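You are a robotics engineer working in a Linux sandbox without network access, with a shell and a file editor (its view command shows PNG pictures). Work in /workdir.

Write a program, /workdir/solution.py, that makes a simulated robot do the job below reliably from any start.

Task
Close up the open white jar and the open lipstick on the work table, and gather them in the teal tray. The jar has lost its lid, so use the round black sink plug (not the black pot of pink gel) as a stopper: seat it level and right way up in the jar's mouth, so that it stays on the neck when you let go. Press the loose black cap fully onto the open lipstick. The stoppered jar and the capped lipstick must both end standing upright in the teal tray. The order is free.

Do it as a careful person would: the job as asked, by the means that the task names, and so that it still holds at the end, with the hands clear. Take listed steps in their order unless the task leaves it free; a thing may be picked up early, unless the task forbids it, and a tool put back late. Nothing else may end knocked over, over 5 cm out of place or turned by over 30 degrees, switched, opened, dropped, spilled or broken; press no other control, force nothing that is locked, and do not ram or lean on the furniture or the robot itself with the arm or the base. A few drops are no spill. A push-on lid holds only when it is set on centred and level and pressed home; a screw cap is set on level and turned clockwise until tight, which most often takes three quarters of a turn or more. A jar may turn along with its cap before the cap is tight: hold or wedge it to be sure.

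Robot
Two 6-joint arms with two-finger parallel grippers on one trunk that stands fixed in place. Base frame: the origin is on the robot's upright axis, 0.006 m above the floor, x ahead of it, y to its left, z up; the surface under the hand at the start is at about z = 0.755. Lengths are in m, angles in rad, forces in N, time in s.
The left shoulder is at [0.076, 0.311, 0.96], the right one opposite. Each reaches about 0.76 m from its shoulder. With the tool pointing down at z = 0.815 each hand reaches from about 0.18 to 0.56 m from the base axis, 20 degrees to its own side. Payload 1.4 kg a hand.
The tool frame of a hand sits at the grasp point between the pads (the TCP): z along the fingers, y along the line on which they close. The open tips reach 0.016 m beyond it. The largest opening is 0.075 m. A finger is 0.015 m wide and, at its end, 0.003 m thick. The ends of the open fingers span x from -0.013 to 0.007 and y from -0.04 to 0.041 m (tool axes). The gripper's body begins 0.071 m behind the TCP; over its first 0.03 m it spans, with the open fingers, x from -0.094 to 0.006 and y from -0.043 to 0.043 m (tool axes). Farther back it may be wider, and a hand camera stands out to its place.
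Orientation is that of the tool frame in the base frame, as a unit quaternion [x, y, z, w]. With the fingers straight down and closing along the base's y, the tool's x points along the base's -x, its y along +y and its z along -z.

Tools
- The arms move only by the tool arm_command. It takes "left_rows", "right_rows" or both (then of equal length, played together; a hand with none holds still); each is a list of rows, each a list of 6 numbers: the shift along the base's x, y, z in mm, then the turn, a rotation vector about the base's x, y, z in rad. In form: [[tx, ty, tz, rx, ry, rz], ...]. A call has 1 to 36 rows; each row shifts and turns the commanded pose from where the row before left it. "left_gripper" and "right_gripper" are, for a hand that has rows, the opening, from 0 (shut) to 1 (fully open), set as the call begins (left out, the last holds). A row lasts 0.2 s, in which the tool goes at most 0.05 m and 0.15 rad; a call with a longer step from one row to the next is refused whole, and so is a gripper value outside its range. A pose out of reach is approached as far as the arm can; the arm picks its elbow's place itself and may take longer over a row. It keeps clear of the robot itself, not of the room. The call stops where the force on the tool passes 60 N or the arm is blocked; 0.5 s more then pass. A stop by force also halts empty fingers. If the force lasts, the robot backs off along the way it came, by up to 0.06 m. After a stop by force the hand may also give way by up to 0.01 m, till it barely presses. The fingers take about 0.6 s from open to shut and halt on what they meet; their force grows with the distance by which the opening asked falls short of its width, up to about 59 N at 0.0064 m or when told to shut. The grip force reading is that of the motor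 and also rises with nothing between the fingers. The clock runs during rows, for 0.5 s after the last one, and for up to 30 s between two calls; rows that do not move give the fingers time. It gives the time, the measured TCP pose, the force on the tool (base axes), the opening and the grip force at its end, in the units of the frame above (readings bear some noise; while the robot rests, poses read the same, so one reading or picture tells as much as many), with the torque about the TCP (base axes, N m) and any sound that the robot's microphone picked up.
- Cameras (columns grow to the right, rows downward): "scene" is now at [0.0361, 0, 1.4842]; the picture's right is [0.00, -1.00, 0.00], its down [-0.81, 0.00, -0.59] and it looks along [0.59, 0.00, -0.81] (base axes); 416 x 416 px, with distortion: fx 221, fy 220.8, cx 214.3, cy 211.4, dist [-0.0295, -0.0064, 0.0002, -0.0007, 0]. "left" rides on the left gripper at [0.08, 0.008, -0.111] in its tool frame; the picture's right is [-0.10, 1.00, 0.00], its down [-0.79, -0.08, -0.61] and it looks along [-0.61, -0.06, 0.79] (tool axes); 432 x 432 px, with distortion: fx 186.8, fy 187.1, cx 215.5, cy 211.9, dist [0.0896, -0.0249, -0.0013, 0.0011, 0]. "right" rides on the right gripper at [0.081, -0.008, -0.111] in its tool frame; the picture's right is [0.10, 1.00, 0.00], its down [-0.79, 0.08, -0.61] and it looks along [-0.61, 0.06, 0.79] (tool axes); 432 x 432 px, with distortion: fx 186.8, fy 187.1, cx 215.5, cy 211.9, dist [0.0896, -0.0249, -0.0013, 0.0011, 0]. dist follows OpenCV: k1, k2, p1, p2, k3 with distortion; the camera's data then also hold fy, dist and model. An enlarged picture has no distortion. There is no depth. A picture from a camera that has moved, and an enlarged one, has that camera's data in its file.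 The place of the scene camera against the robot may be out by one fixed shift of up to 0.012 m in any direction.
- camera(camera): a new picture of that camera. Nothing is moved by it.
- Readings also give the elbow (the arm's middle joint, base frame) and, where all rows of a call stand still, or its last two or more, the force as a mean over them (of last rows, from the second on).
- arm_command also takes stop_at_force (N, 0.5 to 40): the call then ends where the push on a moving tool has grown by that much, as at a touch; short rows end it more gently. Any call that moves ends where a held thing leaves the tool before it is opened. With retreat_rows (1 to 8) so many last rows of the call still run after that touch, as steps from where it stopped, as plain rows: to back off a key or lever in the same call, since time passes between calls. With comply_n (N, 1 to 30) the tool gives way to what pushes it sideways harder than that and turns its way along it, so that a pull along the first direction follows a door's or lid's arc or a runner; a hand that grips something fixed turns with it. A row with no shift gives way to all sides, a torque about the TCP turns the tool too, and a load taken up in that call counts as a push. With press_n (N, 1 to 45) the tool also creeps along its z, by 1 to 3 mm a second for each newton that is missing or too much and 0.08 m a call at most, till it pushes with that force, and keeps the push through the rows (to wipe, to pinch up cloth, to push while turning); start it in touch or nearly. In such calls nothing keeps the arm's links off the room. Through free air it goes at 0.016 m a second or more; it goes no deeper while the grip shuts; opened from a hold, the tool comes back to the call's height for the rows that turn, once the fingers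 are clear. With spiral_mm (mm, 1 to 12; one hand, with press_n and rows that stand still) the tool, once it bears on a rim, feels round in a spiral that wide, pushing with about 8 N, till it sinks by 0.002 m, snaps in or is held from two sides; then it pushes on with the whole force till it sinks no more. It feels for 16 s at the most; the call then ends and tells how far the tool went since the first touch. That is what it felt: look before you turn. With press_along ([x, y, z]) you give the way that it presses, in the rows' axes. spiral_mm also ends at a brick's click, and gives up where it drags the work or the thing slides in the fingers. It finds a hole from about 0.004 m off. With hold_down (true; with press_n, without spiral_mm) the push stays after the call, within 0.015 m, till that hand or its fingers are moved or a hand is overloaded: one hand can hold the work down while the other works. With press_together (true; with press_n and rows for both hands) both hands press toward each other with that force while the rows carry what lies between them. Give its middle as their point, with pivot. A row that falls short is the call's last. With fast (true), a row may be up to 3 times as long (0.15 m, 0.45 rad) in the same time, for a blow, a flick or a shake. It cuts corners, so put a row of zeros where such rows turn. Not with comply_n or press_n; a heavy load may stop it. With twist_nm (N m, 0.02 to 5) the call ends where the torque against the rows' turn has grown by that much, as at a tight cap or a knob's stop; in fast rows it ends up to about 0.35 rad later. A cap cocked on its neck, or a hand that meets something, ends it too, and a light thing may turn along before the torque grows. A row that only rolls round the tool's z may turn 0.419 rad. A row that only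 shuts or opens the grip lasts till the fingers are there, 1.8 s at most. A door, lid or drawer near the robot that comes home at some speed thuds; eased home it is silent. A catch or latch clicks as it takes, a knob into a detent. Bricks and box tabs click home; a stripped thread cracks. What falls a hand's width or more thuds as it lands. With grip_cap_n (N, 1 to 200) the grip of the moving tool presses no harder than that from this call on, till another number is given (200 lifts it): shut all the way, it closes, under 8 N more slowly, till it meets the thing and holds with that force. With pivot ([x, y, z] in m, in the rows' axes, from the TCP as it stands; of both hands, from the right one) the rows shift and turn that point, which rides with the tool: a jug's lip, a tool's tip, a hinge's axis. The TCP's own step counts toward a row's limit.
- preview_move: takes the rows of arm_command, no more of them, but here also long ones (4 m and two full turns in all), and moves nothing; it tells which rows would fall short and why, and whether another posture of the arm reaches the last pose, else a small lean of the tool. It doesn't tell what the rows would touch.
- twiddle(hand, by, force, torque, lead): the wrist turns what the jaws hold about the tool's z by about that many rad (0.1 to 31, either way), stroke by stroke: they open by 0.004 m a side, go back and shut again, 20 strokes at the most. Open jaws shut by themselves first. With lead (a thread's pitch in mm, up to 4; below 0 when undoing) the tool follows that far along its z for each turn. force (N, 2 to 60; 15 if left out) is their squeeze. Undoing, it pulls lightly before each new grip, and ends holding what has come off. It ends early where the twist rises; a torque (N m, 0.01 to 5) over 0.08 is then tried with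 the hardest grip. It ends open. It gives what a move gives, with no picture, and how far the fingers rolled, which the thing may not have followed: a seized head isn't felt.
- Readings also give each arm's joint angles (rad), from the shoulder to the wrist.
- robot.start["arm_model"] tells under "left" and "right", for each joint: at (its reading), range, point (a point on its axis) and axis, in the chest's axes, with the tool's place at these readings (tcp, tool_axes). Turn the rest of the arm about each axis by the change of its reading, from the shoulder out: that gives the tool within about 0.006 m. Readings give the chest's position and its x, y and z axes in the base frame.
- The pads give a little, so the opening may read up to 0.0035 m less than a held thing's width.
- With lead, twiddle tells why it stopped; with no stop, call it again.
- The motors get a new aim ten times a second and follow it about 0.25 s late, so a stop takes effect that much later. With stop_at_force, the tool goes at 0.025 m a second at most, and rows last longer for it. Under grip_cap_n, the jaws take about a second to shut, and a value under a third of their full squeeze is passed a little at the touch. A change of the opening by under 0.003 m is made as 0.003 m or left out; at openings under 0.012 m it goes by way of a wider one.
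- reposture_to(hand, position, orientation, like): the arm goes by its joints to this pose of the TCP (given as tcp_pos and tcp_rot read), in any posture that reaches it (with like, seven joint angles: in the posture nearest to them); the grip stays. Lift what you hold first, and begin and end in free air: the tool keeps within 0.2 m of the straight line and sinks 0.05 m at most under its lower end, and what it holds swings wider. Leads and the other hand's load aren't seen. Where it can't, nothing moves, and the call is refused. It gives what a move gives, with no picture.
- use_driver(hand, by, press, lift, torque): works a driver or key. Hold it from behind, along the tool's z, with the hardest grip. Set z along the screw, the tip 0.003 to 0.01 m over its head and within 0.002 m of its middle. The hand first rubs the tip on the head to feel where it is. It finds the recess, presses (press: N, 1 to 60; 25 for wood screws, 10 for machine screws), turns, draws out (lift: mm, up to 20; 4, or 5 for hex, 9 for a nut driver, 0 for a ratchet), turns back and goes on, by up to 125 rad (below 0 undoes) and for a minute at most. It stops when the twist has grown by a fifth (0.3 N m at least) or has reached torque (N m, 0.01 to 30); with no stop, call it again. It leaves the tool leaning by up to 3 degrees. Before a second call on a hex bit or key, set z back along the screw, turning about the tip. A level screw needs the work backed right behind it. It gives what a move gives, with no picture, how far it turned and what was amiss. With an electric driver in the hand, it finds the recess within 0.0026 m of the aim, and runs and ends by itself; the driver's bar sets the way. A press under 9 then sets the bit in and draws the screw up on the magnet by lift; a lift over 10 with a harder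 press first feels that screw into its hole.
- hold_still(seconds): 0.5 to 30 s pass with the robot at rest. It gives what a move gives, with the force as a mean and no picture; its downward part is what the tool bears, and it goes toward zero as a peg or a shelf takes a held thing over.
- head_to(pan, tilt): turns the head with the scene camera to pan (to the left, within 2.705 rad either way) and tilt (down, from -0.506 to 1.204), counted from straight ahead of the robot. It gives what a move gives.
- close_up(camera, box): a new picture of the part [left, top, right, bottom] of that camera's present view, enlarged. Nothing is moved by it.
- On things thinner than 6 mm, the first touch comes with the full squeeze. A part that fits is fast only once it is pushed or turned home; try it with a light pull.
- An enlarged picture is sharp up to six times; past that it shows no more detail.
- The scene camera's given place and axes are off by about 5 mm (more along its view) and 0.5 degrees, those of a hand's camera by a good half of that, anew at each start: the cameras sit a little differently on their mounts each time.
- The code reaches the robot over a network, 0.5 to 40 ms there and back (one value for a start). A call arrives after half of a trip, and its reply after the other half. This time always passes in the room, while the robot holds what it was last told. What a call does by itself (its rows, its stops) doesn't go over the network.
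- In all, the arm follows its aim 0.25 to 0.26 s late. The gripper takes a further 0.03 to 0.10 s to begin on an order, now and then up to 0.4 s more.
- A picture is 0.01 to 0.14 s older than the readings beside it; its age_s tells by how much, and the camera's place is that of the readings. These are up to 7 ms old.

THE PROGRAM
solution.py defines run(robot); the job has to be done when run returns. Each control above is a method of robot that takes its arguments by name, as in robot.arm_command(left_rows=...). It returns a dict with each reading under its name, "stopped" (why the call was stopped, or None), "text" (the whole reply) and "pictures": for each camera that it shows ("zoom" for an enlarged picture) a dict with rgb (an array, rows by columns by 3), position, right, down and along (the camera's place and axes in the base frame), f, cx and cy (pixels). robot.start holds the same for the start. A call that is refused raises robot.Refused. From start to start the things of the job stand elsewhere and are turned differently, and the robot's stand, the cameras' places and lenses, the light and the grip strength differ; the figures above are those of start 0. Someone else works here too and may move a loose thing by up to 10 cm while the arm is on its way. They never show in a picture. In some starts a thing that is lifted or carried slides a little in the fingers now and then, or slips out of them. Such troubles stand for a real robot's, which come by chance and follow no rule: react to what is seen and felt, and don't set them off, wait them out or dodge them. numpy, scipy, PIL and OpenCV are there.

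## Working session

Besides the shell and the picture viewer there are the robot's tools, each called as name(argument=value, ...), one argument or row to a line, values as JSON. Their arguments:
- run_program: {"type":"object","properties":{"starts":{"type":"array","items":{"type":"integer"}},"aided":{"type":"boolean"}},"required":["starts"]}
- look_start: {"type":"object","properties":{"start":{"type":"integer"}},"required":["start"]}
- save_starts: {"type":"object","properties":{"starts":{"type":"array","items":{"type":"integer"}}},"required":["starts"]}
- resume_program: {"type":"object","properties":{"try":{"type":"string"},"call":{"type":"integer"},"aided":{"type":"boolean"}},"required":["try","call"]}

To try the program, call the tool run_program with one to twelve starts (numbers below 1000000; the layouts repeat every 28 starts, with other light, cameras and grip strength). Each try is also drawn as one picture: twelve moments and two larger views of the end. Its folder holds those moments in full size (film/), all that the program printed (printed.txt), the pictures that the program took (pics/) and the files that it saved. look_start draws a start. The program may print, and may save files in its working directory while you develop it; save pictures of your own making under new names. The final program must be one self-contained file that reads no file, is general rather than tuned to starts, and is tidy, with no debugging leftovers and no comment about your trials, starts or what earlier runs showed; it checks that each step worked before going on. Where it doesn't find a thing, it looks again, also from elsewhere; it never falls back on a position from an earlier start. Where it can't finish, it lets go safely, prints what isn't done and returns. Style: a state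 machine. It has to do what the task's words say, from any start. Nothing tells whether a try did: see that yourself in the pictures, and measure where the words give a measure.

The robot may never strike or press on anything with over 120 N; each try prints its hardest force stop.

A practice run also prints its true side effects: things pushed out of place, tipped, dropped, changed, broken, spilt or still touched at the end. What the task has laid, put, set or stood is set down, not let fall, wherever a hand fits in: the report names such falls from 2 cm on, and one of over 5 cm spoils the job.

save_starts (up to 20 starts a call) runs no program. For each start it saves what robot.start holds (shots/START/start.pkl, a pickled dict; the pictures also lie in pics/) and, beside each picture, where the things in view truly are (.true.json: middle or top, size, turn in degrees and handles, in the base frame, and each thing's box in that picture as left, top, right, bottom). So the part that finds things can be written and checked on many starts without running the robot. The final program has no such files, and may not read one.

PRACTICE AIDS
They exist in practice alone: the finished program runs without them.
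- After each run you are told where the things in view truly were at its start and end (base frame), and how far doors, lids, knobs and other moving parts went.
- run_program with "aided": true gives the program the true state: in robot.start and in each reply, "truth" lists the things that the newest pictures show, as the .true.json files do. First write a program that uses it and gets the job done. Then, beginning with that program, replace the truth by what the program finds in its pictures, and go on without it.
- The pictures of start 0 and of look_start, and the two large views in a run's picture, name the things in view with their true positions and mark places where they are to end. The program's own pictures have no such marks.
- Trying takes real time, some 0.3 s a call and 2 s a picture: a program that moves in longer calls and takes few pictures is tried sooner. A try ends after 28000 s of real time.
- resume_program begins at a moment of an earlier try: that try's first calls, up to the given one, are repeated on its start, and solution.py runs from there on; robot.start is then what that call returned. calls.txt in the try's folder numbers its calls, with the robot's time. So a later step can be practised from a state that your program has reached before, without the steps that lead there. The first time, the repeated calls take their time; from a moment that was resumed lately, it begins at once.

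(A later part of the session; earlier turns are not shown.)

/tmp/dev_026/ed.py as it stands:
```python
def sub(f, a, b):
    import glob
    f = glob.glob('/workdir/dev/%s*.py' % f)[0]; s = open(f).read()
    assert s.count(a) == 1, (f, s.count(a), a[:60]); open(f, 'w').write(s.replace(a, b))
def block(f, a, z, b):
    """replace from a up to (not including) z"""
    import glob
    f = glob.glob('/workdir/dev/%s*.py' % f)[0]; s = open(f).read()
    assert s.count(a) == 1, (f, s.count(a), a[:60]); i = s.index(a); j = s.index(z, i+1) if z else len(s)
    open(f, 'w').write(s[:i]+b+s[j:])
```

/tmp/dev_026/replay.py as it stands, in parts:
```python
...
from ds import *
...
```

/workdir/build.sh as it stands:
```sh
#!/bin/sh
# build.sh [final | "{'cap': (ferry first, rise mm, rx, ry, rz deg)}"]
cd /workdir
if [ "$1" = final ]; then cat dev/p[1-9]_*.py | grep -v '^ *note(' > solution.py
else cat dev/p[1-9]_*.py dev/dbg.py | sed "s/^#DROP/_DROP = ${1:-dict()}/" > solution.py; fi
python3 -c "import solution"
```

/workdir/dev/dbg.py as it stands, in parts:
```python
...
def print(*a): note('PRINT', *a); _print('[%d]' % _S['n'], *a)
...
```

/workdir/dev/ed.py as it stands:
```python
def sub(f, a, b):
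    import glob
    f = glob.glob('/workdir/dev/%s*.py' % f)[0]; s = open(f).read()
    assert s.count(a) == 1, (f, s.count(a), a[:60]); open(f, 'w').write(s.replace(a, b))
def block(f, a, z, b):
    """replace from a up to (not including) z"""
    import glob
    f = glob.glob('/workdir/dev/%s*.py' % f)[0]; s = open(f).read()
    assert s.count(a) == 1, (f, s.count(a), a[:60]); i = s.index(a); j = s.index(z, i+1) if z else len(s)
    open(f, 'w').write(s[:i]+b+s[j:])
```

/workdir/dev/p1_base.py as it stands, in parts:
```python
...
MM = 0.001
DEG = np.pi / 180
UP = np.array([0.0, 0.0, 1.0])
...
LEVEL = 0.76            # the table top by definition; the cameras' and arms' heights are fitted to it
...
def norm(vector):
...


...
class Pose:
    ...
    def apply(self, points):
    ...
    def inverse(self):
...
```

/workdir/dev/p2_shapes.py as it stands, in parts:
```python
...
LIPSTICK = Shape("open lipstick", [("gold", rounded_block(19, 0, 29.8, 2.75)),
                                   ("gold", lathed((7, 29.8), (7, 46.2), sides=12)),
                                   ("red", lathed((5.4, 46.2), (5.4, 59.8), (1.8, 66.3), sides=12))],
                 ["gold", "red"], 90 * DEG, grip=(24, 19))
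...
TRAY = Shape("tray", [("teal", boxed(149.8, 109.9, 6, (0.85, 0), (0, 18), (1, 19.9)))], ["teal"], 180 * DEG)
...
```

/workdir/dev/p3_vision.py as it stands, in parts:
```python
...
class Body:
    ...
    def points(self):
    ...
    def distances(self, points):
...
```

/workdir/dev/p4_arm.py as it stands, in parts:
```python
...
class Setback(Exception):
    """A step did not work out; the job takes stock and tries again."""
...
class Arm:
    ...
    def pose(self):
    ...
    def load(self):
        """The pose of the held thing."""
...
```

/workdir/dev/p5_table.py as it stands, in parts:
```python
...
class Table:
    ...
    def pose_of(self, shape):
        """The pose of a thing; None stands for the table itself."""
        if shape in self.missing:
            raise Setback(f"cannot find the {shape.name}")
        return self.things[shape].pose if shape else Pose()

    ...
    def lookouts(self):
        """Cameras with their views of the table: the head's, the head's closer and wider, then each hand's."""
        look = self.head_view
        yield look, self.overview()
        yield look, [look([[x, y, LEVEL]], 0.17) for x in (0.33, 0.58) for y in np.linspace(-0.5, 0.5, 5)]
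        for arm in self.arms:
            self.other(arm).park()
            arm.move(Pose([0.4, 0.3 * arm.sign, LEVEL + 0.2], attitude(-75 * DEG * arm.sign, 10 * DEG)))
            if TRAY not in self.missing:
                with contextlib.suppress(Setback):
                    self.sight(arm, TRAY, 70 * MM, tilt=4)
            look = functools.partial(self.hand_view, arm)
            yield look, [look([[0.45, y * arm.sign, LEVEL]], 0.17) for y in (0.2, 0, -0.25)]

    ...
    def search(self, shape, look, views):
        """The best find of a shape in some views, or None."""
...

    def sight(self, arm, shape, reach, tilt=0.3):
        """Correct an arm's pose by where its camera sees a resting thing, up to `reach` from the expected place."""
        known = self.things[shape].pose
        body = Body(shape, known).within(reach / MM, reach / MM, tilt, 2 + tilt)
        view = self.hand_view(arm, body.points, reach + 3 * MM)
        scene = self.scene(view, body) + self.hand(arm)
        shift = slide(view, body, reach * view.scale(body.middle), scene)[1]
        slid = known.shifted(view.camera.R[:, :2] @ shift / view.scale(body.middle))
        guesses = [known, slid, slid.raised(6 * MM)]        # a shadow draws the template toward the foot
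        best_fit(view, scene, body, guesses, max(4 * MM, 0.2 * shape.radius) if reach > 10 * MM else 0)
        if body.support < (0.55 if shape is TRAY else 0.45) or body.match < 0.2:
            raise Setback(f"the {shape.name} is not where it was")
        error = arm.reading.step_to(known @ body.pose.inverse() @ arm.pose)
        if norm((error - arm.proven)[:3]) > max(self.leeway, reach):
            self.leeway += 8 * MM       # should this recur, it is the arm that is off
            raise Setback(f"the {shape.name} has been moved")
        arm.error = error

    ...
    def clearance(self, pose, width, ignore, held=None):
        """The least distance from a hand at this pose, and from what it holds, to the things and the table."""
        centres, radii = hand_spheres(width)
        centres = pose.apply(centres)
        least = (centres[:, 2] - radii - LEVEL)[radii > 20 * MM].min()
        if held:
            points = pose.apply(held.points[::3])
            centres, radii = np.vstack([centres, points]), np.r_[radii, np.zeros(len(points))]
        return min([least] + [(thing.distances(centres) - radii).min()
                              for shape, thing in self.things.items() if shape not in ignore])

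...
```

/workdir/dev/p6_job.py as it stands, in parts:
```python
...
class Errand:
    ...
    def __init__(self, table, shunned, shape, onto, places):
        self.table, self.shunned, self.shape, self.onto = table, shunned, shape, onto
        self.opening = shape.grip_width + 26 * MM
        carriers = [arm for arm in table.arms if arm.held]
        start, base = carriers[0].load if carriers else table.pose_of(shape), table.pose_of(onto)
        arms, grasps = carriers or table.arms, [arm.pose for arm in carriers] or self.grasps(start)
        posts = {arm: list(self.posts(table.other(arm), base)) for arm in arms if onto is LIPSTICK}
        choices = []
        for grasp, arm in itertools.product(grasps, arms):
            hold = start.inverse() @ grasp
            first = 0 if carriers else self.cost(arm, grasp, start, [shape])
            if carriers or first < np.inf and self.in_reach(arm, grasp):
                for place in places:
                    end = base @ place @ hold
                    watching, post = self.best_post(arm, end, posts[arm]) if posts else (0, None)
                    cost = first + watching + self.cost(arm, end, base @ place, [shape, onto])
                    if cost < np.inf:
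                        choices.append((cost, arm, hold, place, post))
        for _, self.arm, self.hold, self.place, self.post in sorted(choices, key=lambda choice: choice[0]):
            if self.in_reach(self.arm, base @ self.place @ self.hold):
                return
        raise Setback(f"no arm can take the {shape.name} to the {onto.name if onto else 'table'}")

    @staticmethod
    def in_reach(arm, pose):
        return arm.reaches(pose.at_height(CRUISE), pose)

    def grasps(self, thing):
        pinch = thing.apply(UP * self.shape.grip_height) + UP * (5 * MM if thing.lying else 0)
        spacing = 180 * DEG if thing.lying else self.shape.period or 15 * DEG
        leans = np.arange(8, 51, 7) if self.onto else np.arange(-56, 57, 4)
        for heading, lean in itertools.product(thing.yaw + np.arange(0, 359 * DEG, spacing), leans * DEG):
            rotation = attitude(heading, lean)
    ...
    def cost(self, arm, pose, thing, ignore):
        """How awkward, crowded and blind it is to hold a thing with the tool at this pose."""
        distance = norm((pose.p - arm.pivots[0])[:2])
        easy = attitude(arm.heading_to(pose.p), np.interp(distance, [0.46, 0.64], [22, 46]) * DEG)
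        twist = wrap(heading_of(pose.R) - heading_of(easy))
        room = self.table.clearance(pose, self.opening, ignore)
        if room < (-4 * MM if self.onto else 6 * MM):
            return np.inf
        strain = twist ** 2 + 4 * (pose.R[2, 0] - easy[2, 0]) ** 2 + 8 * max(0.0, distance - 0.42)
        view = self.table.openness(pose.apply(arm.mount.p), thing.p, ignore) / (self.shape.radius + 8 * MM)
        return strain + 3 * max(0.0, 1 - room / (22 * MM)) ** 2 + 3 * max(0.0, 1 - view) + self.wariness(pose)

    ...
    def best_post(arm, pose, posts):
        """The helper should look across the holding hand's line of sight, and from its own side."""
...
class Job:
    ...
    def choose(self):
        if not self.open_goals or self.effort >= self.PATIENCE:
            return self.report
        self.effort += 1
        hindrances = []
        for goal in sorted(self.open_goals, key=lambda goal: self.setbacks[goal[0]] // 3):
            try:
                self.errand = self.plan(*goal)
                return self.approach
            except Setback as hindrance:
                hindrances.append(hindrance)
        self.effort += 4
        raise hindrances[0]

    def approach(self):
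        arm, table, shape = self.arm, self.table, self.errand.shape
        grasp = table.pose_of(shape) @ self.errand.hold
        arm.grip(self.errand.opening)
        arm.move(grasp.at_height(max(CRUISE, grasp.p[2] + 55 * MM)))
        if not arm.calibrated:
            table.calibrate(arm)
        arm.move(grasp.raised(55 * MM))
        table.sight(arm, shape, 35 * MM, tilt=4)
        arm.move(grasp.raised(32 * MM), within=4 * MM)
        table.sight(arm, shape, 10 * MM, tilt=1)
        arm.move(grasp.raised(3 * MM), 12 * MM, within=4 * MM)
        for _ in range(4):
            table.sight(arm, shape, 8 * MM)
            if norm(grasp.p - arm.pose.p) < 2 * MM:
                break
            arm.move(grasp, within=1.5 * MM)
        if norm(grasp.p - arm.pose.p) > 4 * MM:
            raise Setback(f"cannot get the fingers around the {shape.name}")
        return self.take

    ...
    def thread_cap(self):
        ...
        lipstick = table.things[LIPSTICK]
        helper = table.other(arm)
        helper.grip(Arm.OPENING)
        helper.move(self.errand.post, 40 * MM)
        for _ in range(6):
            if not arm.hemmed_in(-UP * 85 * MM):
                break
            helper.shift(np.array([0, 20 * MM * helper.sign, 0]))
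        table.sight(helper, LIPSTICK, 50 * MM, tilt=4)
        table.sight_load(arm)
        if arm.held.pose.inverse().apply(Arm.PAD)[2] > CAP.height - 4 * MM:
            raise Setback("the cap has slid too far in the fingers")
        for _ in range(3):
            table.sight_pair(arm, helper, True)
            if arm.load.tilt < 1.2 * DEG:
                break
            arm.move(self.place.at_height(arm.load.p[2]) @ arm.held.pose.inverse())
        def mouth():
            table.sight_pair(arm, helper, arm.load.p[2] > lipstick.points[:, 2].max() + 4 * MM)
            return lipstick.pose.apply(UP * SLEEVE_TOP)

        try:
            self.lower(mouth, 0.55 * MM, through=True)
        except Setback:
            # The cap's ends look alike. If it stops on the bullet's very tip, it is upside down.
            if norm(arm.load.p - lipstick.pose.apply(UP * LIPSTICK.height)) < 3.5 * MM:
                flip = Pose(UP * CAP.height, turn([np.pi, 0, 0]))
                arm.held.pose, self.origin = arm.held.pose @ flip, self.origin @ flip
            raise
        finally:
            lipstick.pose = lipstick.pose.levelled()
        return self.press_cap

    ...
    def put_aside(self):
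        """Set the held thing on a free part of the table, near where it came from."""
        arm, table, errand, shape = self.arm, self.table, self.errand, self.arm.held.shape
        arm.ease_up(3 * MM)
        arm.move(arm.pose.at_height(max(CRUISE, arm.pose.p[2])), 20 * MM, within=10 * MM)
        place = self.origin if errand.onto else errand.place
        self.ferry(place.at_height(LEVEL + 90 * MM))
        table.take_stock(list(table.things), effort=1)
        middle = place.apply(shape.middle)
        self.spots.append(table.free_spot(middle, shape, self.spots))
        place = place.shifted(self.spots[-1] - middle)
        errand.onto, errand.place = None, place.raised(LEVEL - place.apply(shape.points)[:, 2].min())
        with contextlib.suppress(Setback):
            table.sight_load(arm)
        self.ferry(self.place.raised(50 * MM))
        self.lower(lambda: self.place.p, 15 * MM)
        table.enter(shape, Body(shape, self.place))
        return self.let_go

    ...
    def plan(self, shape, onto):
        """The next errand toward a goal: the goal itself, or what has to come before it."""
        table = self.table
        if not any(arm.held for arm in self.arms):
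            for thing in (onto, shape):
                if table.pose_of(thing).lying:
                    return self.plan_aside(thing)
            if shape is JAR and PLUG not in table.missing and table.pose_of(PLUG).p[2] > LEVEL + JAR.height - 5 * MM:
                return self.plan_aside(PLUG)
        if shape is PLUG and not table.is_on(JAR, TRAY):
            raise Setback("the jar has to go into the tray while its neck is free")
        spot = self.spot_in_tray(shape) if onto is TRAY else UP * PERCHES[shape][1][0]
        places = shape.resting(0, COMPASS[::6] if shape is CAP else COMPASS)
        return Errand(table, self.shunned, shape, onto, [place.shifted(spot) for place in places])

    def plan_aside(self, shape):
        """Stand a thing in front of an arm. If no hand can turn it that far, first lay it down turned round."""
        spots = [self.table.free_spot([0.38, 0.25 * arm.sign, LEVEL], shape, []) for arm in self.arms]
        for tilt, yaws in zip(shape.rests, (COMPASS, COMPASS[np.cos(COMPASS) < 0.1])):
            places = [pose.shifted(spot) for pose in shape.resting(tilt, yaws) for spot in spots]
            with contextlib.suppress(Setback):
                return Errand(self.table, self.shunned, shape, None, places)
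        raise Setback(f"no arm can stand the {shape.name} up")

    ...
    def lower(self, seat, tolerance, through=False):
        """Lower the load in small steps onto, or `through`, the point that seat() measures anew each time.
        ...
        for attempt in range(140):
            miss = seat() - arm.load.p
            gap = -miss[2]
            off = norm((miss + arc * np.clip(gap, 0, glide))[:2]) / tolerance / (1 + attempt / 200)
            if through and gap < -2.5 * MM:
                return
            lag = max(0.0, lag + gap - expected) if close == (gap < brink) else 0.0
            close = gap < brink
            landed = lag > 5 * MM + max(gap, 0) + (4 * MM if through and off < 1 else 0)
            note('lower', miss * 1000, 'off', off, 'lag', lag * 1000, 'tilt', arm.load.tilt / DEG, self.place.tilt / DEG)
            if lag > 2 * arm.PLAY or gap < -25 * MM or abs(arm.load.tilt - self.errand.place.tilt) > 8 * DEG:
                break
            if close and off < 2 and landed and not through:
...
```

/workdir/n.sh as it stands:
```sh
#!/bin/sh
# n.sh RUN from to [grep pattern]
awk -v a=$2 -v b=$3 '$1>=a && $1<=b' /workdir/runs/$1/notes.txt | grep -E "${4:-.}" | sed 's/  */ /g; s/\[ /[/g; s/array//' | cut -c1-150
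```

```bash
cd /workdir && ./n.sh 030_start2 44 70; ./n.sh 030_start3 44 260 | grep -v "true\|lower\|confirm [pjt]\|sight\|helper\|pair"; ./n.sh 030_start3 125 190 "true|lower" | awk 'NR%2==0' | head -50; export OMP_NUM_THREADS=1; python3 dev/replay.py 030_start2 65
```

```text
 44 load cap m0.96 s1.00 w 19.20 d [-0.2 -0.8 -0.1 0. -1.1 0.3] tilt 1.54
 44 == lift over 34.10
 44 SABOTAGE (0, 30, 25, 0, 0)
 45 true cap 417 191 820 y96 t1
 46 true cap 419 195 824 y99 t23
 47 true lip 359 157 784 y-19 t0 | cap 382 143 761 y162 t90
 49 carry FAILED cap m0.96 s1.00
 49 PRINT carry: the cap slipped out of the fingers
 49 == recover over 40.30
 52 == let_go over 44.20
 54 confirm cap m0.36 s0.36 None
 55 confirm cap m0.43 s0.22 None
 56 confirm open l m0.77 s0.87 (([364.4, 162.4, 760. ]), 72, 0)
 57 confirm plug m0.91 s0.96 (([382.7, -114.4, 760. ]), 0, 0)
 58 confirm jar m0.70 s0.92 (([488.4, -40.8, 760. ]), 0, 0)
 59 confirm tray m0.97 s0.95 (([354.3, 33.1, 760. ]), 6, 0)
 63 confirm cap m0.76 s0.75 (([379.4, 127.2, 769.8]), 73, 90)
 64 confirm cap m0.78 s0.75 (([379.4, 127.2, 769.8]), 73, 90)
 65 confirm cap m0.76 s0.75 (([379.4, 127.2, 769.8]), 73, 90)
 65 == survey over 47.40
 65 __init__ FAILED cap m0.76 s0.75
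 65 __init__ FAILED cap m0.76 s0.75
 65 PRINT ~~~~~^^^^^^^
 47 carry FAILED cap m0.96 s1.00
 47 PRINT carry: the cap slipped out of the fingers
 47 == recover over 42.50
 50 == let_go over 46.30
 52 confirm cap m0.29 s0.44 None
 53 confirm cap m0.29 s0.39 None
 54 confirm open l m0.82 s0.81 (([508.4, 186.5, 760. ]), 16, 0)
 61 confirm cap m0.88 s1.00 (([477.3, 268.5, 769.8]), 76, 90)
 62 confirm cap m0.88 s1.00 (([477.3, 268.5, 769.8]), 76, 90)
 62 == survey over 49.20
 62 __init__ FAILED cap m0.88 s1.00
 62 ERRAND cap to table90 left [(-104, 12, 53), (-15, 12, 53)]
 77 == approach over 65.60
 79 == take over 69.50
 85 load cap m0.95 s1.00 w 19.10 d [-0.4 0.8 0. -0.1 -0.1 -0.1] tilt 90.01
 85 == lift over 73.30
 90 confirm open l m0.81 s0.78 (([508.3, 186.4, 760. ]), 16, 0)
 94 load cap m0.82 s1.00 w 19.10 d [0.5 0. 0.3 0.2 1.4 -0. ] tilt 92.25
109 == put_aside over 94.70
112 == let_go over 98.80
115 confirm cap m0.87 s1.00 (([397.3, 243.2, 769.8]), 166, 90)
116 confirm open l m0.82 s0.76 (([508.3, 186.4, 760. ]), 16, 0)
119 == survey over 103.10
119 ERRAND cap to table0 left [(-14, 44, 12), (90, -46, 23)]
131 == approach over 114.80
133 == take over 118.70
137 load cap m0.94 s1.00 w 19.10 d [-0.8 -0.3 0.2 -0. -0.5 0. ] tilt 90.91
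137 == lift over 121.30
143 confirm open l m0.82 s0.77 (([508.3, 186.4, 760. ]), 16, 0)
147 load cap m0.69 s1.00 w 19.10 d [0.1 -0. 0.1 0.1 0.1 -0.1] tilt 5.26
165 put_aside FAILED cap m0.69 s1.00
165 PRINT put_aside: the cap does not go down into its place
165 == recover over 147.20
184 confirm open l m0.82 s0.76 (([508.4, 186.4, 760. ]), 16, 0)
188 load cap m0.44 s1.00 w 19.10 d [-0. 0. 0. -0. -0. -0.1] tilt 1.60
204 == put_aside over 176.90
207 == let_go over 181.00
210 confirm cap m0.79 s1.00 (([349.7, 222.9, 760. ]), -88, 0)
211 confirm open l m0.82 s0.77 (([508.3, 186.4, 760. ]), 17, 0)
214 == survey over 187.30
214 ERRAND cap to open lipstick left [(2, 22, 46), (17, 22, 92)]
214 post [494.4 27.1 910. ] 85
224 == approach over 197.50
226 == take over 201.20
230 load cap m0.97 s1.00 w 19.80 d [-0.2 1.6 -0.4 -0.3 -0.9 0.1] tilt 1.40
230 == lift over 203.60
233 load cap m0.69 s1.00 w 19.40 d [-0.3 -0.1 0.6 -0. 0.5 0. ] tilt 0.54
235 == carry over 209.90
240 load cap m0.45 s1.00 w 19.40 d [-0.1 0. 0.2 -0. 0.5 -0.1] tilt 0.27
135 true cap 375 257 778 y-104 t91
138 true cap 375 257 794 y-104 t91
140 true cap 376 256 907 y-104 t91
142 true cap 377 264 871 y0 t6
144 true cap 377 264 871 y0 t6
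149 lower [-3.2 -0.2 -54.6] off 0.07 lag 0.00 tilt 1.14 0.00
150 lower [-2.7 -0.5 -34.6] off 0.03 lag 0.00 tilt 1.19 0.00
151 lower [-2.1 -0.6 -22.2] off 0.03 lag 0.00 tilt 1.04 0.00
152 lower [-1.7 -0.7 -13.9] off 0.04 lag 0.00 tilt 1.06 0.00
153 lower [-1.5 -0.3 -12.4] off 0.07 lag 3.38 tilt 1.27 0.00
154 lower [-2.5 0.4 -12.4] off 0.09 lag 7.70 tilt 1.81 0.00
156 true cap 378 266 788 y3 t2
157 lower [-3.7 0.2 -12. ] off 0.11 lag 4.02 tilt 2.49 0.00
159 lower [-3.6 0.2 -12.2] off 0.11 lag 8.24 tilt 2.74 0.00
160 lower [-4.3 0.1 -13.3] off 0.14 lag 0.00 tilt 3.21 0.00
161 lower [-4.6 -0.4 -13.4] off 0.14 lag 4.80 tilt 3.56 0.00
162 lower [-5.5 -0.1 -14.4] off 0.20 lag 10.47 tilt 4.02 0.00
163 lower [-6.2 -0.4 -15.6] off 0.24 lag 16.73 tilt 4.70 0.00
164 lower [-5.7 -0.7 -16.6] off 0.21 lag 23.19 tilt 5.24 0.00
165 lower [-5.9 -0.6 -17.8] off 0.22 lag 30.17 tilt 6.18 0.00
169 true cap 382 269 795 y6 t6
174 true cap 381 268 795 y5 t6
176 true cap 379 267 794 y5 t6
178 true cap 378 268 791 y4 t6
180 true cap 380 278 878 y2 t8
183 true cap 377 267 875 y2 t3
190 lower [-1.7 -2.2 -48. ] off 0.12 lag 0.00 tilt 0.63 0.00
```

```bash
cd /workdir && python3 - <<'E'
import sys; sys.path.insert(0,'dev')
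from ed import *
block('p6','''        self.opening = shape.grip_width + 26 * MM''','''    @staticmethod
    def in_reach''','''        for self.opening in shape.grip_width + np.array([26, 13]) * MM:
            for _, self.arm, self.hold, self.place, self.post in sorted(self.choices(places), key=lambda choice: choice[0]):
                if self.in_reach(self.arm, table.pose_of(onto) @ self.place @ self.hold):
                    return
        raise Setback(f"no arm can take the {shape.name} to the {onto.name if onto else 'table'}")

    def choices(self, places):
        """(cost, arm, tool's pose on the thing, place, helper's post) of all ways to do it."""
        table, shape, onto = self.table, self.shape, self.onto
        carriers = [arm for arm in table.arms if arm.held]
        start, base = carriers[0].load if carriers else table.pose_of(shape), table.pose_of(onto)
        for arm in carriers or table.arms:
            posts = list(self.posts(table.other(arm), base)) if onto is LIPSTICK else None
            for grasp in [arm.pose] if carriers else self.grasps(start):
                hold = start.inverse() @ grasp
                first = 0 if carriers else self.cost(arm, grasp, start, [shape])
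                if carriers or first < np.inf and self.in_reach(arm, grasp):
                    for place in places:
                        end = base @ place @ hold
                        watching, post = (0, None) if posts is None else self.best_post(arm, end, posts)
                        cost = first + watching + self.cost(arm, end, base @ place, [shape, onto])
                        if cost < np.inf:
                            yield cost, arm, hold, place, post

''')
sub('p6','if room < (-4 * MM if self.onto else 6 * MM):','if room < -4 * MM:')
sub('p5','least = (centres[:, 2] - radii - LEVEL)[radii > 20 * MM].min()','least = (centres[:, 2] - radii - LEVEL - 8 * MM)[radii > 20 * MM].min()')
sub('p5','''        if shape in self.missing:
            raise''','''        if shape and shape not in self.things.keys() - self.missing:
            raise''')
sub('p6','landed = lag > 5 * MM + max(gap, 0) +','landed = lag > 5 * MM + np.clip(gap, 0, 4 * MM) +')
sub('p6','self.lower(lambda: self.place.p, 15 * MM)','self.lower(lambda: self.place.p, 28 * MM)')
block('p6','''        hindrances = []''','''    def approach(self):''','''        goals, hindrances = sorted(self.open_goals, key=lambda goal: self.setbacks[goal[0]] // 3), []
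        for plan, goal in itertools.product((self.plan, self.plan_room), goals):
            try:
                self.errand = plan(*goal)
                return self.approach
            except Setback as hindrance:
                hindrances.append(hindrance)
        self.effort += 4
        raise hindrances[0]

''')
sub('p6','''    def plan_aside(self, shape):''','''    def plan_room(self, shape, onto):
        """No hand gets at a thing, or at what it is to go on: take away what stands closest."""
        table = self.table
        crowds = [(table.things[other].distances(table.pose_of(thing).apply(thing.points)).min(), other)
                  for thing, other in itertools.product({shape, onto} - {TRAY}, table.things.keys() - table.missing)
                  if other not in (thing, TRAY)]
        gap, neighbour = min(crowds, key=lambda crowd: crowd[0], default=(np.inf, None))
        if gap > 35 * MM:
            raise Setback(f"nothing is in the way of the {shape.name}")
        return self.plan_aside(neighbour)

    def plan_aside(self, shape):''')
E
./build.sh "{'cap': (0, 30, 25, 0, 0)}"
```

```text
(no output)
```

run_program(
  starts=[2,5,8],
  aided=true,
)

```text
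start 2: the program ran to its end; ended at 279 s after 380 calls; force stops 0; side effects: tray lipstick/cap tipped; picture: runs/031_start2/film.png
truly, at the start (base frame, m): lipstick middle [0.36, 0.157, 0.784], turned -19.0 degrees; nail remover jar middle [0.485, -0.045, 0.791], turned -9.0 degrees; teal sorting tray top [0.35, 0.028, 0.754], turned 6.0 degrees; plug middle [0.38, -0.12, 0.764], turned -36.0 degrees; lipstick cap middle [0.416, 0.192, 0.773], turned 97.0 degrees; sorting tray middle [0.35, 0.028, 0.761], turned 6.0 degrees; settled polish bottle middle [0.603, -0.097, 0.788], turned -83.0 degrees; settled polish bottle middle [0.609, -0.147, 0.788], turned -83.0 degrees; settled polish bottle middle [0.596, -0.048, 0.788], turned -83.0 degrees; used tip bar middle [0.561, 0.16, 0.76], turned 103.0 degrees; bare tip bar middle [0.547, 0.274, 0.76], turned 97.0 degrees; badge blank middle [0.626, -0.205, 0.755], turned -83.0 degrees; used tip bar middle [0.606, 0.165, 0.76], turned 106.0 degrees; filled resin mould middle [0.595, 0.043, 0.758], turned 105.0 degrees; bare tip bar middle [0.592, 0.279, 0.76], turned 100.0 degrees; badge blank middle [0.635, -0.28, 0.755], turned -83.0 degrees
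truly, at the end (base frame, m): 
truly, parts that move: electric nail file switch slides from 0 (shut) to 12 (open) mm: 0 at the start, 0 to 0 on the way, 0 at the end; remover tin lid turns from 0 (shut) to 105 (open) degrees: -0 at the start, -0 to -0 on the way, -0 at the end
[47] carry: the cap slipped out of the fingers
[188] thread_cap: the cap does not go down into its place
[365] choose: no arm can take the cap to the open lipstick
[370] choose: no arm can take the cap to the open lipstick
[375] choose: no arm can take the cap to the open lipstick
[380] not done: the cap is not seated on the open lipstick
[380] not done: the capped lipstick is not upright in the tray
cpu 27 {'lip': (378, 151, 784, -19, 0), 'jar': (484, -46, 833, -9, 1), 'plug': (380, -120, 764, -36, 0), 'tray': (350, 28, 761, 6, 0), 'cap': (377, 257, 773, -175, 178)}

start 5: the program ran to its end; ended at 497 s after 626 calls; force stops 0; side effects: tray lipstick/cap tipped; picture: runs/031_start5/film.png
truly, at the start (base frame, m): lipstick middle [0.486, 0.23, 0.8], turned -11.0 degrees; nail remover jar middle [0.459, -0.088, 0.807], turned -173.0 degrees; teal sorting tray top [0.337, -0.005, 0.771], turned 62.0 degrees; plug middle [0.379, -0.26, 0.781], turned -22.0 degrees; sorting tray middle [0.337, -0.005, 0.777], turned 62.0 degrees; lipstick cap middle [0.442, 0.162, 0.789], turned 85.0 degrees; settled polish bottle middle [0.568, -0.111, 0.804], turned -95.0 degrees; settled polish bottle middle [0.563, -0.16, 0.804], turned -95.0 degrees; filled resin mould middle [0.586, -0.022, 0.774], turned 93.0 degrees; badge blank middle [0.563, -0.271, 0.771], turned -95.0 degrees; painted tip bar middle [0.598, 0.328, 0.776], turned 79.0 degrees; used tip bar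 middle [0.577, 0.099, 0.776], turned 91.0 degrees
truly, at the end (base frame, m): lipstick middle [0.486, 0.23, 0.8], turned -11.0 degrees; nail remover jar middle [0.326, -0.026, 0.811], turned -124.0 degrees; plug middle [0.326, -0.025, 0.865], turned 26.0 degrees; lipstick cap middle [0.381, 0.271, 0.789], turned 161.0 degrees; badge blank middle [0.55, -0.42, 0.771], turned -95.0 degrees; badge blank middle [0.556, -0.346, 0.771], turned -95.0 degrees; silver ring middle [0.54, -0.52, 0.771], turned 85.0 degrees; badge blank middle [0.563, -0.271, 0.771], turned -95.0 degrees; silver bangle middle [0.534, -0.595, 0.773], turned 85.0 degrees; settled polish bottle middle [0.559, -0.21, 0.804], turned -95.0 degrees; settled polish bottle middle [0.563, -0.16, 0.804], turned -95.0 degrees; steel cuff middle [0.527, -0.669, 0.777], turned 85.0 degrees
truly, parts that move: electric nail file switch slides from 0 (shut) to 12 (open) mm: 0 at the start, 0 to 0 on the way, 0 at the end; remover tin lid turns from 0 (shut) to 105 (open) degrees: -0 at the start, -0 to -0 on the way, -0 at the end
[44] carry: the cap slipped out of the fingers
[197] thread_cap: the open lipstick has been moved
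[319] thread_cap: the cap does not go down into its place
[369] approach: the jar is not where it was
[571] thread_cap: the cap does not go down into its place
[616] choose: cannot find the capped lipstick
[621] choose: cannot find the capped lipstick
[626] not done: the cap is not seated on the open lipstick
[626] not done: the capped lipstick is not upright in the tray
cpu 42 {'lip': (486, 230, 800, -11, 0), 'jar': (326, -26, 811, -124, 0), 'plug': (326, -25, 865, 26, 0), 'tray': (337, -5, 777, 62, 0), 'cap': (381, 271, 789, 161, 180)}

start 8: the program ran to its end; ended at 333 s after 435 calls; force stops 0; side effects: tray lipstick/cap tipped; picture: runs/031_start8/film.png
truly, at the start (base frame, m): lipstick middle [0.506, 0.049, 0.793], turned -146.0 degrees; nail remover jar middle [0.442, -0.135, 0.8], turned -35.0 degrees; teal sorting tray top [0.365, 0.027, 0.764], turned -72.0 degrees; plug middle [0.34, -0.158, 0.774], turned 179.0 degrees; sorting tray middle [0.365, 0.027, 0.77], turned -72.0 degrees; settled polish bottle middle [0.578, -0.199, 0.797], turned -95.0 degrees; settled polish bottle middle [0.583, -0.149, 0.797], turned -95.0 degrees; settled polish bottle middle [0.587, -0.1, 0.797], turned -95.0 degrees; badge blank middle [0.583, -0.26, 0.764], turned -95.0 degrees; filled resin mould middle [0.605, -0.011, 0.767], turned 93.0 degrees; lipstick cap middle [0.461, 0.173, 0.782], turned 85.0 degrees; badge blank middle [0.569, -0.409, 0.764], turned -95.0 degrees; remover tin lid middle [0.679, -0.188, 0.784], turned to -0.0 degrees (shut 0.0, open 105.0); polish remover tin middle [0.68, -0.188, 0.77], turned -95.0 degrees; painted tip bar middle [0.617, 0.34, 0.769], turned 79.0 degrees
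truly, at the end (base frame, m): lipstick middle [0.505, 0.05, 0.793], turned -146.0 degrees; nail remover jar middle [0.376, 0.006, 0.804], turned -18.0 degrees; teal sorting tray top [0.365, 0.027, 0.764], turned -72.0 degrees; plug middle [0.375, 0.006, 0.858], turned -148.0 degrees; lipstick cap middle [0.377, 0.246, 0.782], turned 79.0 degrees; silver ring middle [0.56, -0.509, 0.764], turned 85.0 degrees; badge blank middle [0.569, -0.409, 0.764], turned -95.0 degrees; silver bangle middle [0.554, -0.584, 0.766], turned 85.0 degrees; badge blank middle [0.576, -0.335, 0.764], turned -95.0 degrees
truly, parts that move: remover tin lid turns from 0 (shut) to 105 (open) degrees: -0 at the start, -0 to -0 on the way, -0 at the end; electric nail file switch slides from 0 (shut) to 12 (open) mm: 0 at the start, 0 to 0 on the way, 0 at the end
[48] carry: the cap slipped out of the fingers
[265] thread_cap: the cap does not go down into its place
[420] choose: no arm can take the cap to the open lipstick
[425] choose: no arm can take the cap to the open lipstick
[430] choose: no arm can take the cap to the open lipstick
[435] not done: the cap is not seated on the open lipstick
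[435] not done: the capped lipstick is not upright in the tray
cpu 31 {'lip': (505, 50, 793, -146, 0), 'jar': (376, 6, 804, -18, 0), 'plug': (375, 6, 858, -148, 0), 'tray': (365, 27, 770, -72, 0), 'cap': (377, 246, 782, 79, 180)}
```

```bash
cd /workdir && for s in 2 5 8; do echo "-- $s"; ./n.sh 031_start$s 44 700 "ERRAND|PRINT|FAILED|confirm cap .*\]" | cut -c1-100| uniq -f1 | head -32; done; ./n.sh 031_start8 225 266 "lower|true" | tail -12;  ./n.sh 031_start2 340 380 | grep -v confirm | head
```

```text
-- 2
 47 carry FAILED cap m0.95 s1.00
 47 PRINT carry: the cap slipped out of the fingers
 61 confirm cap m0.90 s0.88 (([464.9, 166.1, 769.8]), 164, 90)
 62 confirm cap m0.90 s0.88 (([464.8, 166.1, 769.8]), 164, 90)
 62 ERRAND cap to table0 left [(-16, 44, 4), (90, -46, 15)]
112 confirm cap m0.86 s0.98 (([378.1, 258.9, 760. ]), -87, 0)
116 ERRAND cap to open lipstick left [(3, 22, 38), (-19, 22, 56)]
188 thread_cap FAILED open l m0.76 s0.99 cap m0.95 s0.99
188 PRINT thread_cap: the cap does not go down into its place
230 confirm cap m0.83 s0.99 (([382.5, 263.5, 804. ]), -85, 180)
234 __init__ FAILED tray m0.97 s0.95
234 ERRAND jar to tray right [(30, 22, 55), (36, 22, 101)]
293 confirm cap m0.84 s0.99 (([382.6, 263.7, 804. ]), -85, 180)
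297 __init__ FAILED tray m0.96 s0.96
297 ERRAND plug to jar right [(30, 22, 53), (36, 22, 80)]
361 confirm cap m0.84 s0.99 (([382.6, 263.7, 804. ]), -85, 180)
365 __init__ FAILED tray m0.96 s0.95
365 PRINT choose: no arm can take the cap to the open lipstick
366 confirm cap m0.84 s0.99 (([382.6, 263.7, 804. ]), -85, 180)
370 __init__ FAILED tray m0.96 s0.95
370 PRINT choose: no arm can take the cap to the open lipstick
371 confirm cap m0.84 s0.99 (([382.6, 263.7, 804. ]), -85, 180)
375 __init__ FAILED tray m0.96 s0.95
375 PRINT choose: no arm can take the cap to the open lipstick
376 confirm cap m0.84 s0.99 (([382.6, 263.7, 804. ]), -85, 180)
380 PRINT not done: the cap is not seated on the open lipstick
380 PRINT not done: the capped lipstick is not upright in the tray
-- 5
 44 carry FAILED cap m0.96 s1.00
 44 PRINT carry: the cap slipped out of the fingers
 58 confirm cap m0.82 s0.73 (([389.9, 144.1, 769.8]), 55, 90)
 59 confirm cap m0.82 s0.73 (([389.9, 144. , 769.8]), 55, 90)
 59 __init__ FAILED cap m0.82 s0.73
 59 ERRAND cap to table90 left [(-125, 16, 27), (-15, 16, 46)]
112 confirm cap m0.90 s1.00 (([393.6, 244. , 769.8]), 167, 90)
116 ERRAND cap to table0 left [(-13, 40, 15), (-105, -50, 7)]
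169 confirm cap m0.90 s1.00 (([386.6, 258.2, 760. ]), 77, 0)
173 ERRAND cap to open lipstick left [(-13, 22, 59), (-10, 22, 89)]
197 sight FAILED open l m0.87 s0.85
197 thread_cap FAILED open l m0.87 s0.85
197 PRINT thread_cap: the open lipstick has been moved
231 confirm cap m0.90 s1.00 (([384.9, 257.7, 760. ]), 75, 0)
235 ERRAND cap to open lipstick left [(-15, 29, 57), (-10, 29, 87)]
319 thread_cap FAILED open l m0.85 s0.92 cap m0.87 s1.00
319 PRINT thread_cap: the cap does not go down into its place
360 confirm cap m0.89 s0.99 (([384.4, 259.1, 760. ]), 72, 0)
364 ERRAND jar to tray right [(30, 22, 72), (31, 22, 108)]
369 sight FAILED jar m0.01 s0.30
369 approach FAILED jar m0.01 s0.30
369 PRINT approach: the jar is not where it was
374 confirm cap m0.90 s1.00 (([384.5, 259.3, 760. ]), 72, 0)
382 ERRAND jar to tray right [(0, 22, 59), (46, 22, 108)]
439 confirm cap m0.90 s1.00 (([384.5, 259.3, 760. ]), 72, 0)
443 ERRAND plug to jar right [(0, 22, 53), (47, 22, 79)]
500 confirm cap m0.90 s1.00 (([384.5, 259.3, 760. ]), 72, 0)
504 ERRAND cap to open lipstick left [(-18, 8, 58), (-10, 8, 88)]
571 thread_cap FAILED open l m0.82 s0.97 cap m0.95 s0.93
571 PRINT thread_cap: the cap does not go down into its place
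612 confirm cap m0.88 s1.00 (([382.8, 261.3, 804. ]), 70, 180)
616 __init__ FAILED tray m0.94 s0.93
-- 8
 48 carry FAILED cap m0.95 s1.00
 48 PRINT carry: the cap slipped out of the fingers
 62 confirm cap m0.89 s0.72 (([389.5, 174.8, 769.8]), 12, 90)
 63 __init__ FAILED cap m0.89 s0.72
 63 ERRAND cap to table90 left [(12, 20, 41), (-90, 20, 45)]
115 confirm cap m0.85 s1.00 (([374. , 279.7, 769.8]), -90, 90)
119 ERRAND cap to table0 left [(-90, -40, 7), (-15, 50, 1)]
175 confirm cap m0.87 s0.99 (([375.4, 251.9, 760. ]), -14, 0)
179 ERRAND cap to open lipstick left [(-14, 22, 59), (-58, 22, 66)]
265 thread_cap FAILED open l m0.81 s0.95 cap m0.97 s0.92
265 PRINT thread_cap: the cap does not go down into its place
307 confirm cap m0.88 s0.98 (([374.9, 249.7, 804. ]), -11, 180)
311 __init__ FAILED tray m0.96 s0.99
311 ERRAND jar to tray right [(30, 22, 77), (48, 22, 108)]
366 confirm cap m0.88 s1.00 (([374.9, 249.8, 804. ]), -11, 180)
370 __init__ FAILED tray m0.95 s0.99
370 ERRAND plug to jar right [(30, 22, 53), (63, 22, 80)]
416 confirm cap m0.88 s1.00 (([374.9, 249.7, 804. ]), -11, 180)
420 __init__ FAILED tray m0.95 s0.99
420 PRINT choose: no arm can take the cap to the open lipstick
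421 confirm cap m0.88 s1.00 (([374.9, 249.7, 804. ]), -11, 180)
425 __init__ FAILED tray m0.95 s0.99
425 PRINT choose: no arm can take the cap to the open lipstick
426 confirm cap m0.88 s1.00 (([374.9, 249.7, 804. ]), -11, 180)
430 __init__ FAILED tray m0.95 s0.99
430 PRINT choose: no arm can take the cap to the open lipstick
431 confirm cap m0.88 s1.00 (([374.9, 249.7, 804. ]), -11, 180)
435 PRINT not done: the cap is not seated on the open lipstick
435 PRINT not done: the capped lipstick is not upright in the tray
248 true cap 506 50 850 y36 t179
250 lower [-0.2 0.1 -21.2] off 1.36 lag 11.12 tilt 1.29 0.24
251 true cap 508 49 850 y36 t178
253 true cap 508 49 849 y36 t178
253 lower [-3. 1.9 -21.8] off 4.34 lag 15.50 tilt 1.75 0.13
254 true lip 507 49 793 y-146 t0 | cap 508 49 848 y36 t178
256 lower [-2.7 1.8 -19.9] off 3.90 lag 14.55 tilt 2.19 0.15
257 true cap 509 48 848 y36 t177
259 lower [-2.7 1.8 -20.1] off 3.81 lag 17.38 tilt 2.62 0.20
262 lower [-2.7 1.7 -20.1] off 3.72 lag 20.99 tilt 3.12 0.19
263 true cap 509 49 848 y36 t176
265 lower [-2.7 1.7 -20.2] off 3.68 lag 24.94 tilt 3.74 0.20
341 sight right jar m0.83 s0.95 err [6.5 -1.7 3. -2.4 1.3 3.4] d [-0.4 0.3 0. 0. 0. 0. ]
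341 lower [0.3 -1.1 -2.4] off 1.18 lag 0.77 tilt 0.17 0.00
343 sight right jar m0.82 s0.95 err [6.5 -1.7 3.1 -2.4 1.2 3.4] d [-0. 0. 0.1 -0. -0.1 -0. ]
343 lower [0.4 -1.2 -2.4] off 1.25 lag 0.77 tilt 0.13 0.00
345 sight right jar m0.83 s0.95 err [6.8 -1.7 2.8 -2.4 1.2 3.4] d [0.3 -0.1 -0.3 0. 0. 0. ]
345 lower [-0.1 -0.8 -2.4] off 0.45 lag 0.81 tilt 0.31 0.00
347 sight right jar m0.83 s0.95 err [6.4 -1.7 3.1 -2.3 1.2 3.4] d [-0.4 0. 0.2 0.1 0. 0. ]
347 lower [0.7 -0.6 -0.1] off 1.10 lag 0.00 tilt 0.34 0.00
349 sight right jar m0.82 s0.95 err [6.7 -1.8 3.2 -2.3 1.2 3.4] d [0.3 -0. 0.1 -0. 0. -0. ]
349 lower [0.7 -0.6 0. ] off 1.09 lag 1.81 tilt 0.36 0.00
```

```bash
cd /workdir && ./n.sh 031_start5 170 262 "sight|post|true lip|FAILED" | head -24; ./n.sh 031_start5 300 320 "lower|true" | tail -8; ./n.sh 031_start5 500 530 "sight right|post"; export OMP_NUM_THREADS=1; python3 dev/replay.py 031_start5 197 031_start2 349 361 363
```

```text
173 post [472.5 60.8 910. ] 85
177 sight left cap m0.89 s0.89 err [-1.6 -7.2 -6.6 0.4 -0.7 -0.3] d [-1.6 -7.2 -6.6 0.4 -0.7 -0.3]
179 sight left cap m0.88 s1.00 err [-0.1 -10.1 -5.9 0.9 1.6 -0.8] d [1.5 -2.9 0.8 0.6 2.3 -0.5]
181 sight left cap m0.86 s0.99 err [-0. -9.5 -7.2 1. 1.7 -0.8] d [0.1 0.6 -1.3 0. 0.1 -0.1]
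192 sight left open l m0.84 s0.99 err [-3.4 -7.9 -5.9 0.7 0.4 1. ] d [-3.4 1.7 1.3 -0.3 -1.3 1.8]
197 sight FAILED open l m0.87 s0.85
197 thread_cap FAILED open l m0.87 s0.85
235 post [394.7 89.1 910. ] 55
239 sight left cap m0.85 s0.99 err [2.7 -8.4 -7.8 1.5 3.7 -0.7] d [2.7 -8.4 -7.8 1.5 3.7 -0.7]
241 sight left cap m0.86 s1.00 err [1.6 -9.7 -8.4 1.6 3.7 -0.9] d [-1.1 -1.3 -0.6 0.1 0. -0.3]
243 sight left cap m0.80 s0.96 err [0.8 -9.7 -8. 1.6 3.8 -0.5] d [-0.9 -0. 0.3 -0. 0. 0.4]
245 sight left cap m0.79 s0.95 err [0.8 -9.4 -7.9 1.6 3.8 0.3] d [0.1 0.3 0.2 0. 0. 0.9]
255 sight left open l m0.84 s0.98 err [-3.9 -8. -7.3 0.5 0.2 1.4] d [-4.7 1.4 0.6 -1.1 -3.6 1.1]
260 sight right open l m0.84 s0.95 err [6.9 -28.3 -15.5 -4.5 0.1 4.5] d [6.9 -28.3 -15.5 -4.5 0.1 4.5]
310 lower [-3.7 0.5 -20.9] off 4.37 lag 19.63 tilt 5.33 1.27
311 true lip 484 231 801 y-11 t3 | cap 484 231 856 y168 t174
313 lower [-2.8 0.4 -20.8] off 2.77 lag 19.56 tilt 5.56 3.28
314 true lip 485 230 801 y-11 t1 | cap 485 230 856 y168 t173
316 lower [-3.3 0.4 -21. ] off 3.58 lag 23.61 tilt 6.33 1.29
317 true lip 485 230 800 y-11 t0 | cap 486 230 856 y168 t173
319 lower [-3.6 0.5 -21.1] off 4.08 lag 27.52 tilt 7.08 0.08
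320 true lip 485 230 801 y-11 t1 | cap 485 231 856 y168 t172
504 post [456.5 -118.6 910. ] 85
530 sight right open l m0.85 s0.96 err [-29.1 -28.1 -38.7 2.9 -0.7 -1.8] d [-35.3 -9. -24.1 7.3 -1.4 -5.4]
```

View /tmp/m.png

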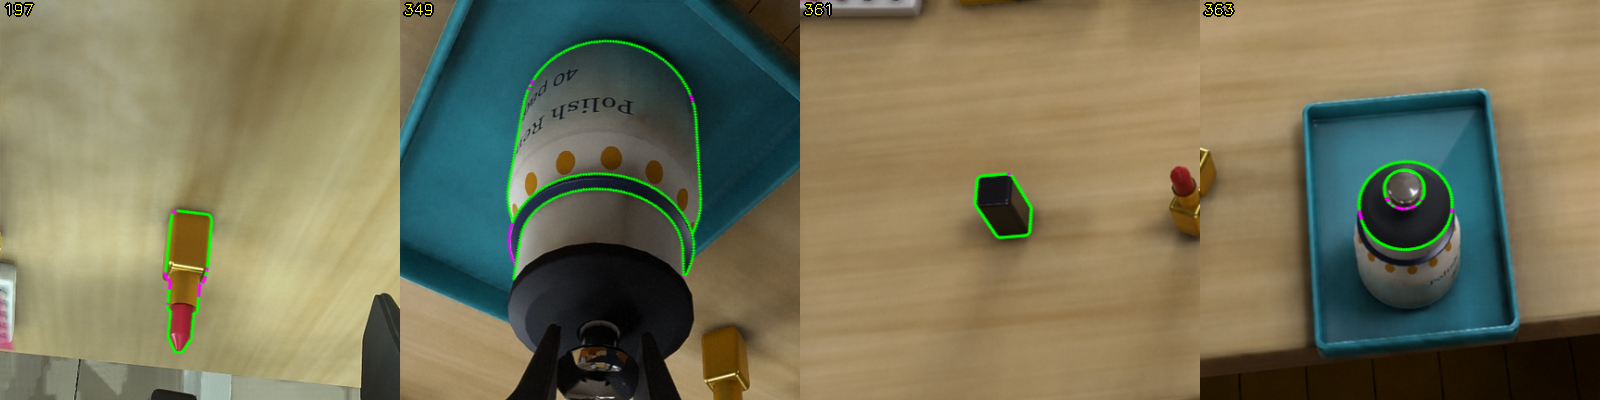

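```bash
cd /workdir && python3 - <<'E'
import sys; sys.path.insert(0,'dev')
from ed import *
sub('p6','table.pose_of(thing).lying','table.pose_of(thing).tilt > 20 * DEG')
sub('p6','if norm(arm.load.p - lipstick.pose.apply(UP * LIPSTICK.height)) < 3.5 * MM:','if abs(arm.load.p[2] - lipstick.points[:, 2].max()) < 2.5 * MM:')
sub('p6','''        raise hindrances[0]''','''        raise Setback("; ".join(map(str, hindrances[:len(goals)])))''')
sub('p5','''    def sight(self, arm, shape, reach, tilt=0.3):
        """Correct an arm's pose by where its camera sees a resting thing, up to `reach` from the expected place."""''','''    def sight(self, arm, shape, reach, tilt=0.3, afar=False):
        """Correct an arm's pose by where its camera sees a resting thing, up to `reach` from the expected place.

        Close up, a correction larger than the arm's error can be means that the thing has moved."""''')
sub('p5','if norm((error - arm.proven)[:3]) > max(self.leeway, reach):','if not afar and norm((error - arm.proven)[:3]) > self.leeway:')
sub('p5','self.sight(arm, TRAY, 70 * MM, tilt=4)','self.sight(arm, TRAY, 70 * MM, tilt=4, afar=True)')
sub('p6','table.sight(helper, LIPSTICK, 50 * MM, tilt=4)','table.sight(helper, LIPSTICK, 50 * MM, tilt=4, afar=True)')
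E
./build.sh "{'cap': (0, 30, 25, 0, 0)}"; grep -h "sight .* open l" runs/02[16]_*/notes.txt | grep -B0 "" | python3 -c "
import sys,re,numpy as np
v=[np.array(re.search(r'err \[(.*?)\]',l)[1].split(),float) for l in sys.stdin]
print(np.sort([round(np.linalg.norm(x[:3])) for x in v]))"
```

```text
[ 1  6  6  7  7  8  9 11 11 12 12 13 13 13 14 14 15 15 15 16 16 17 17 17
 18 18 19 19 20 20 21 21 21 22 23 24 24 25 27 29 29 30 31 32]
```

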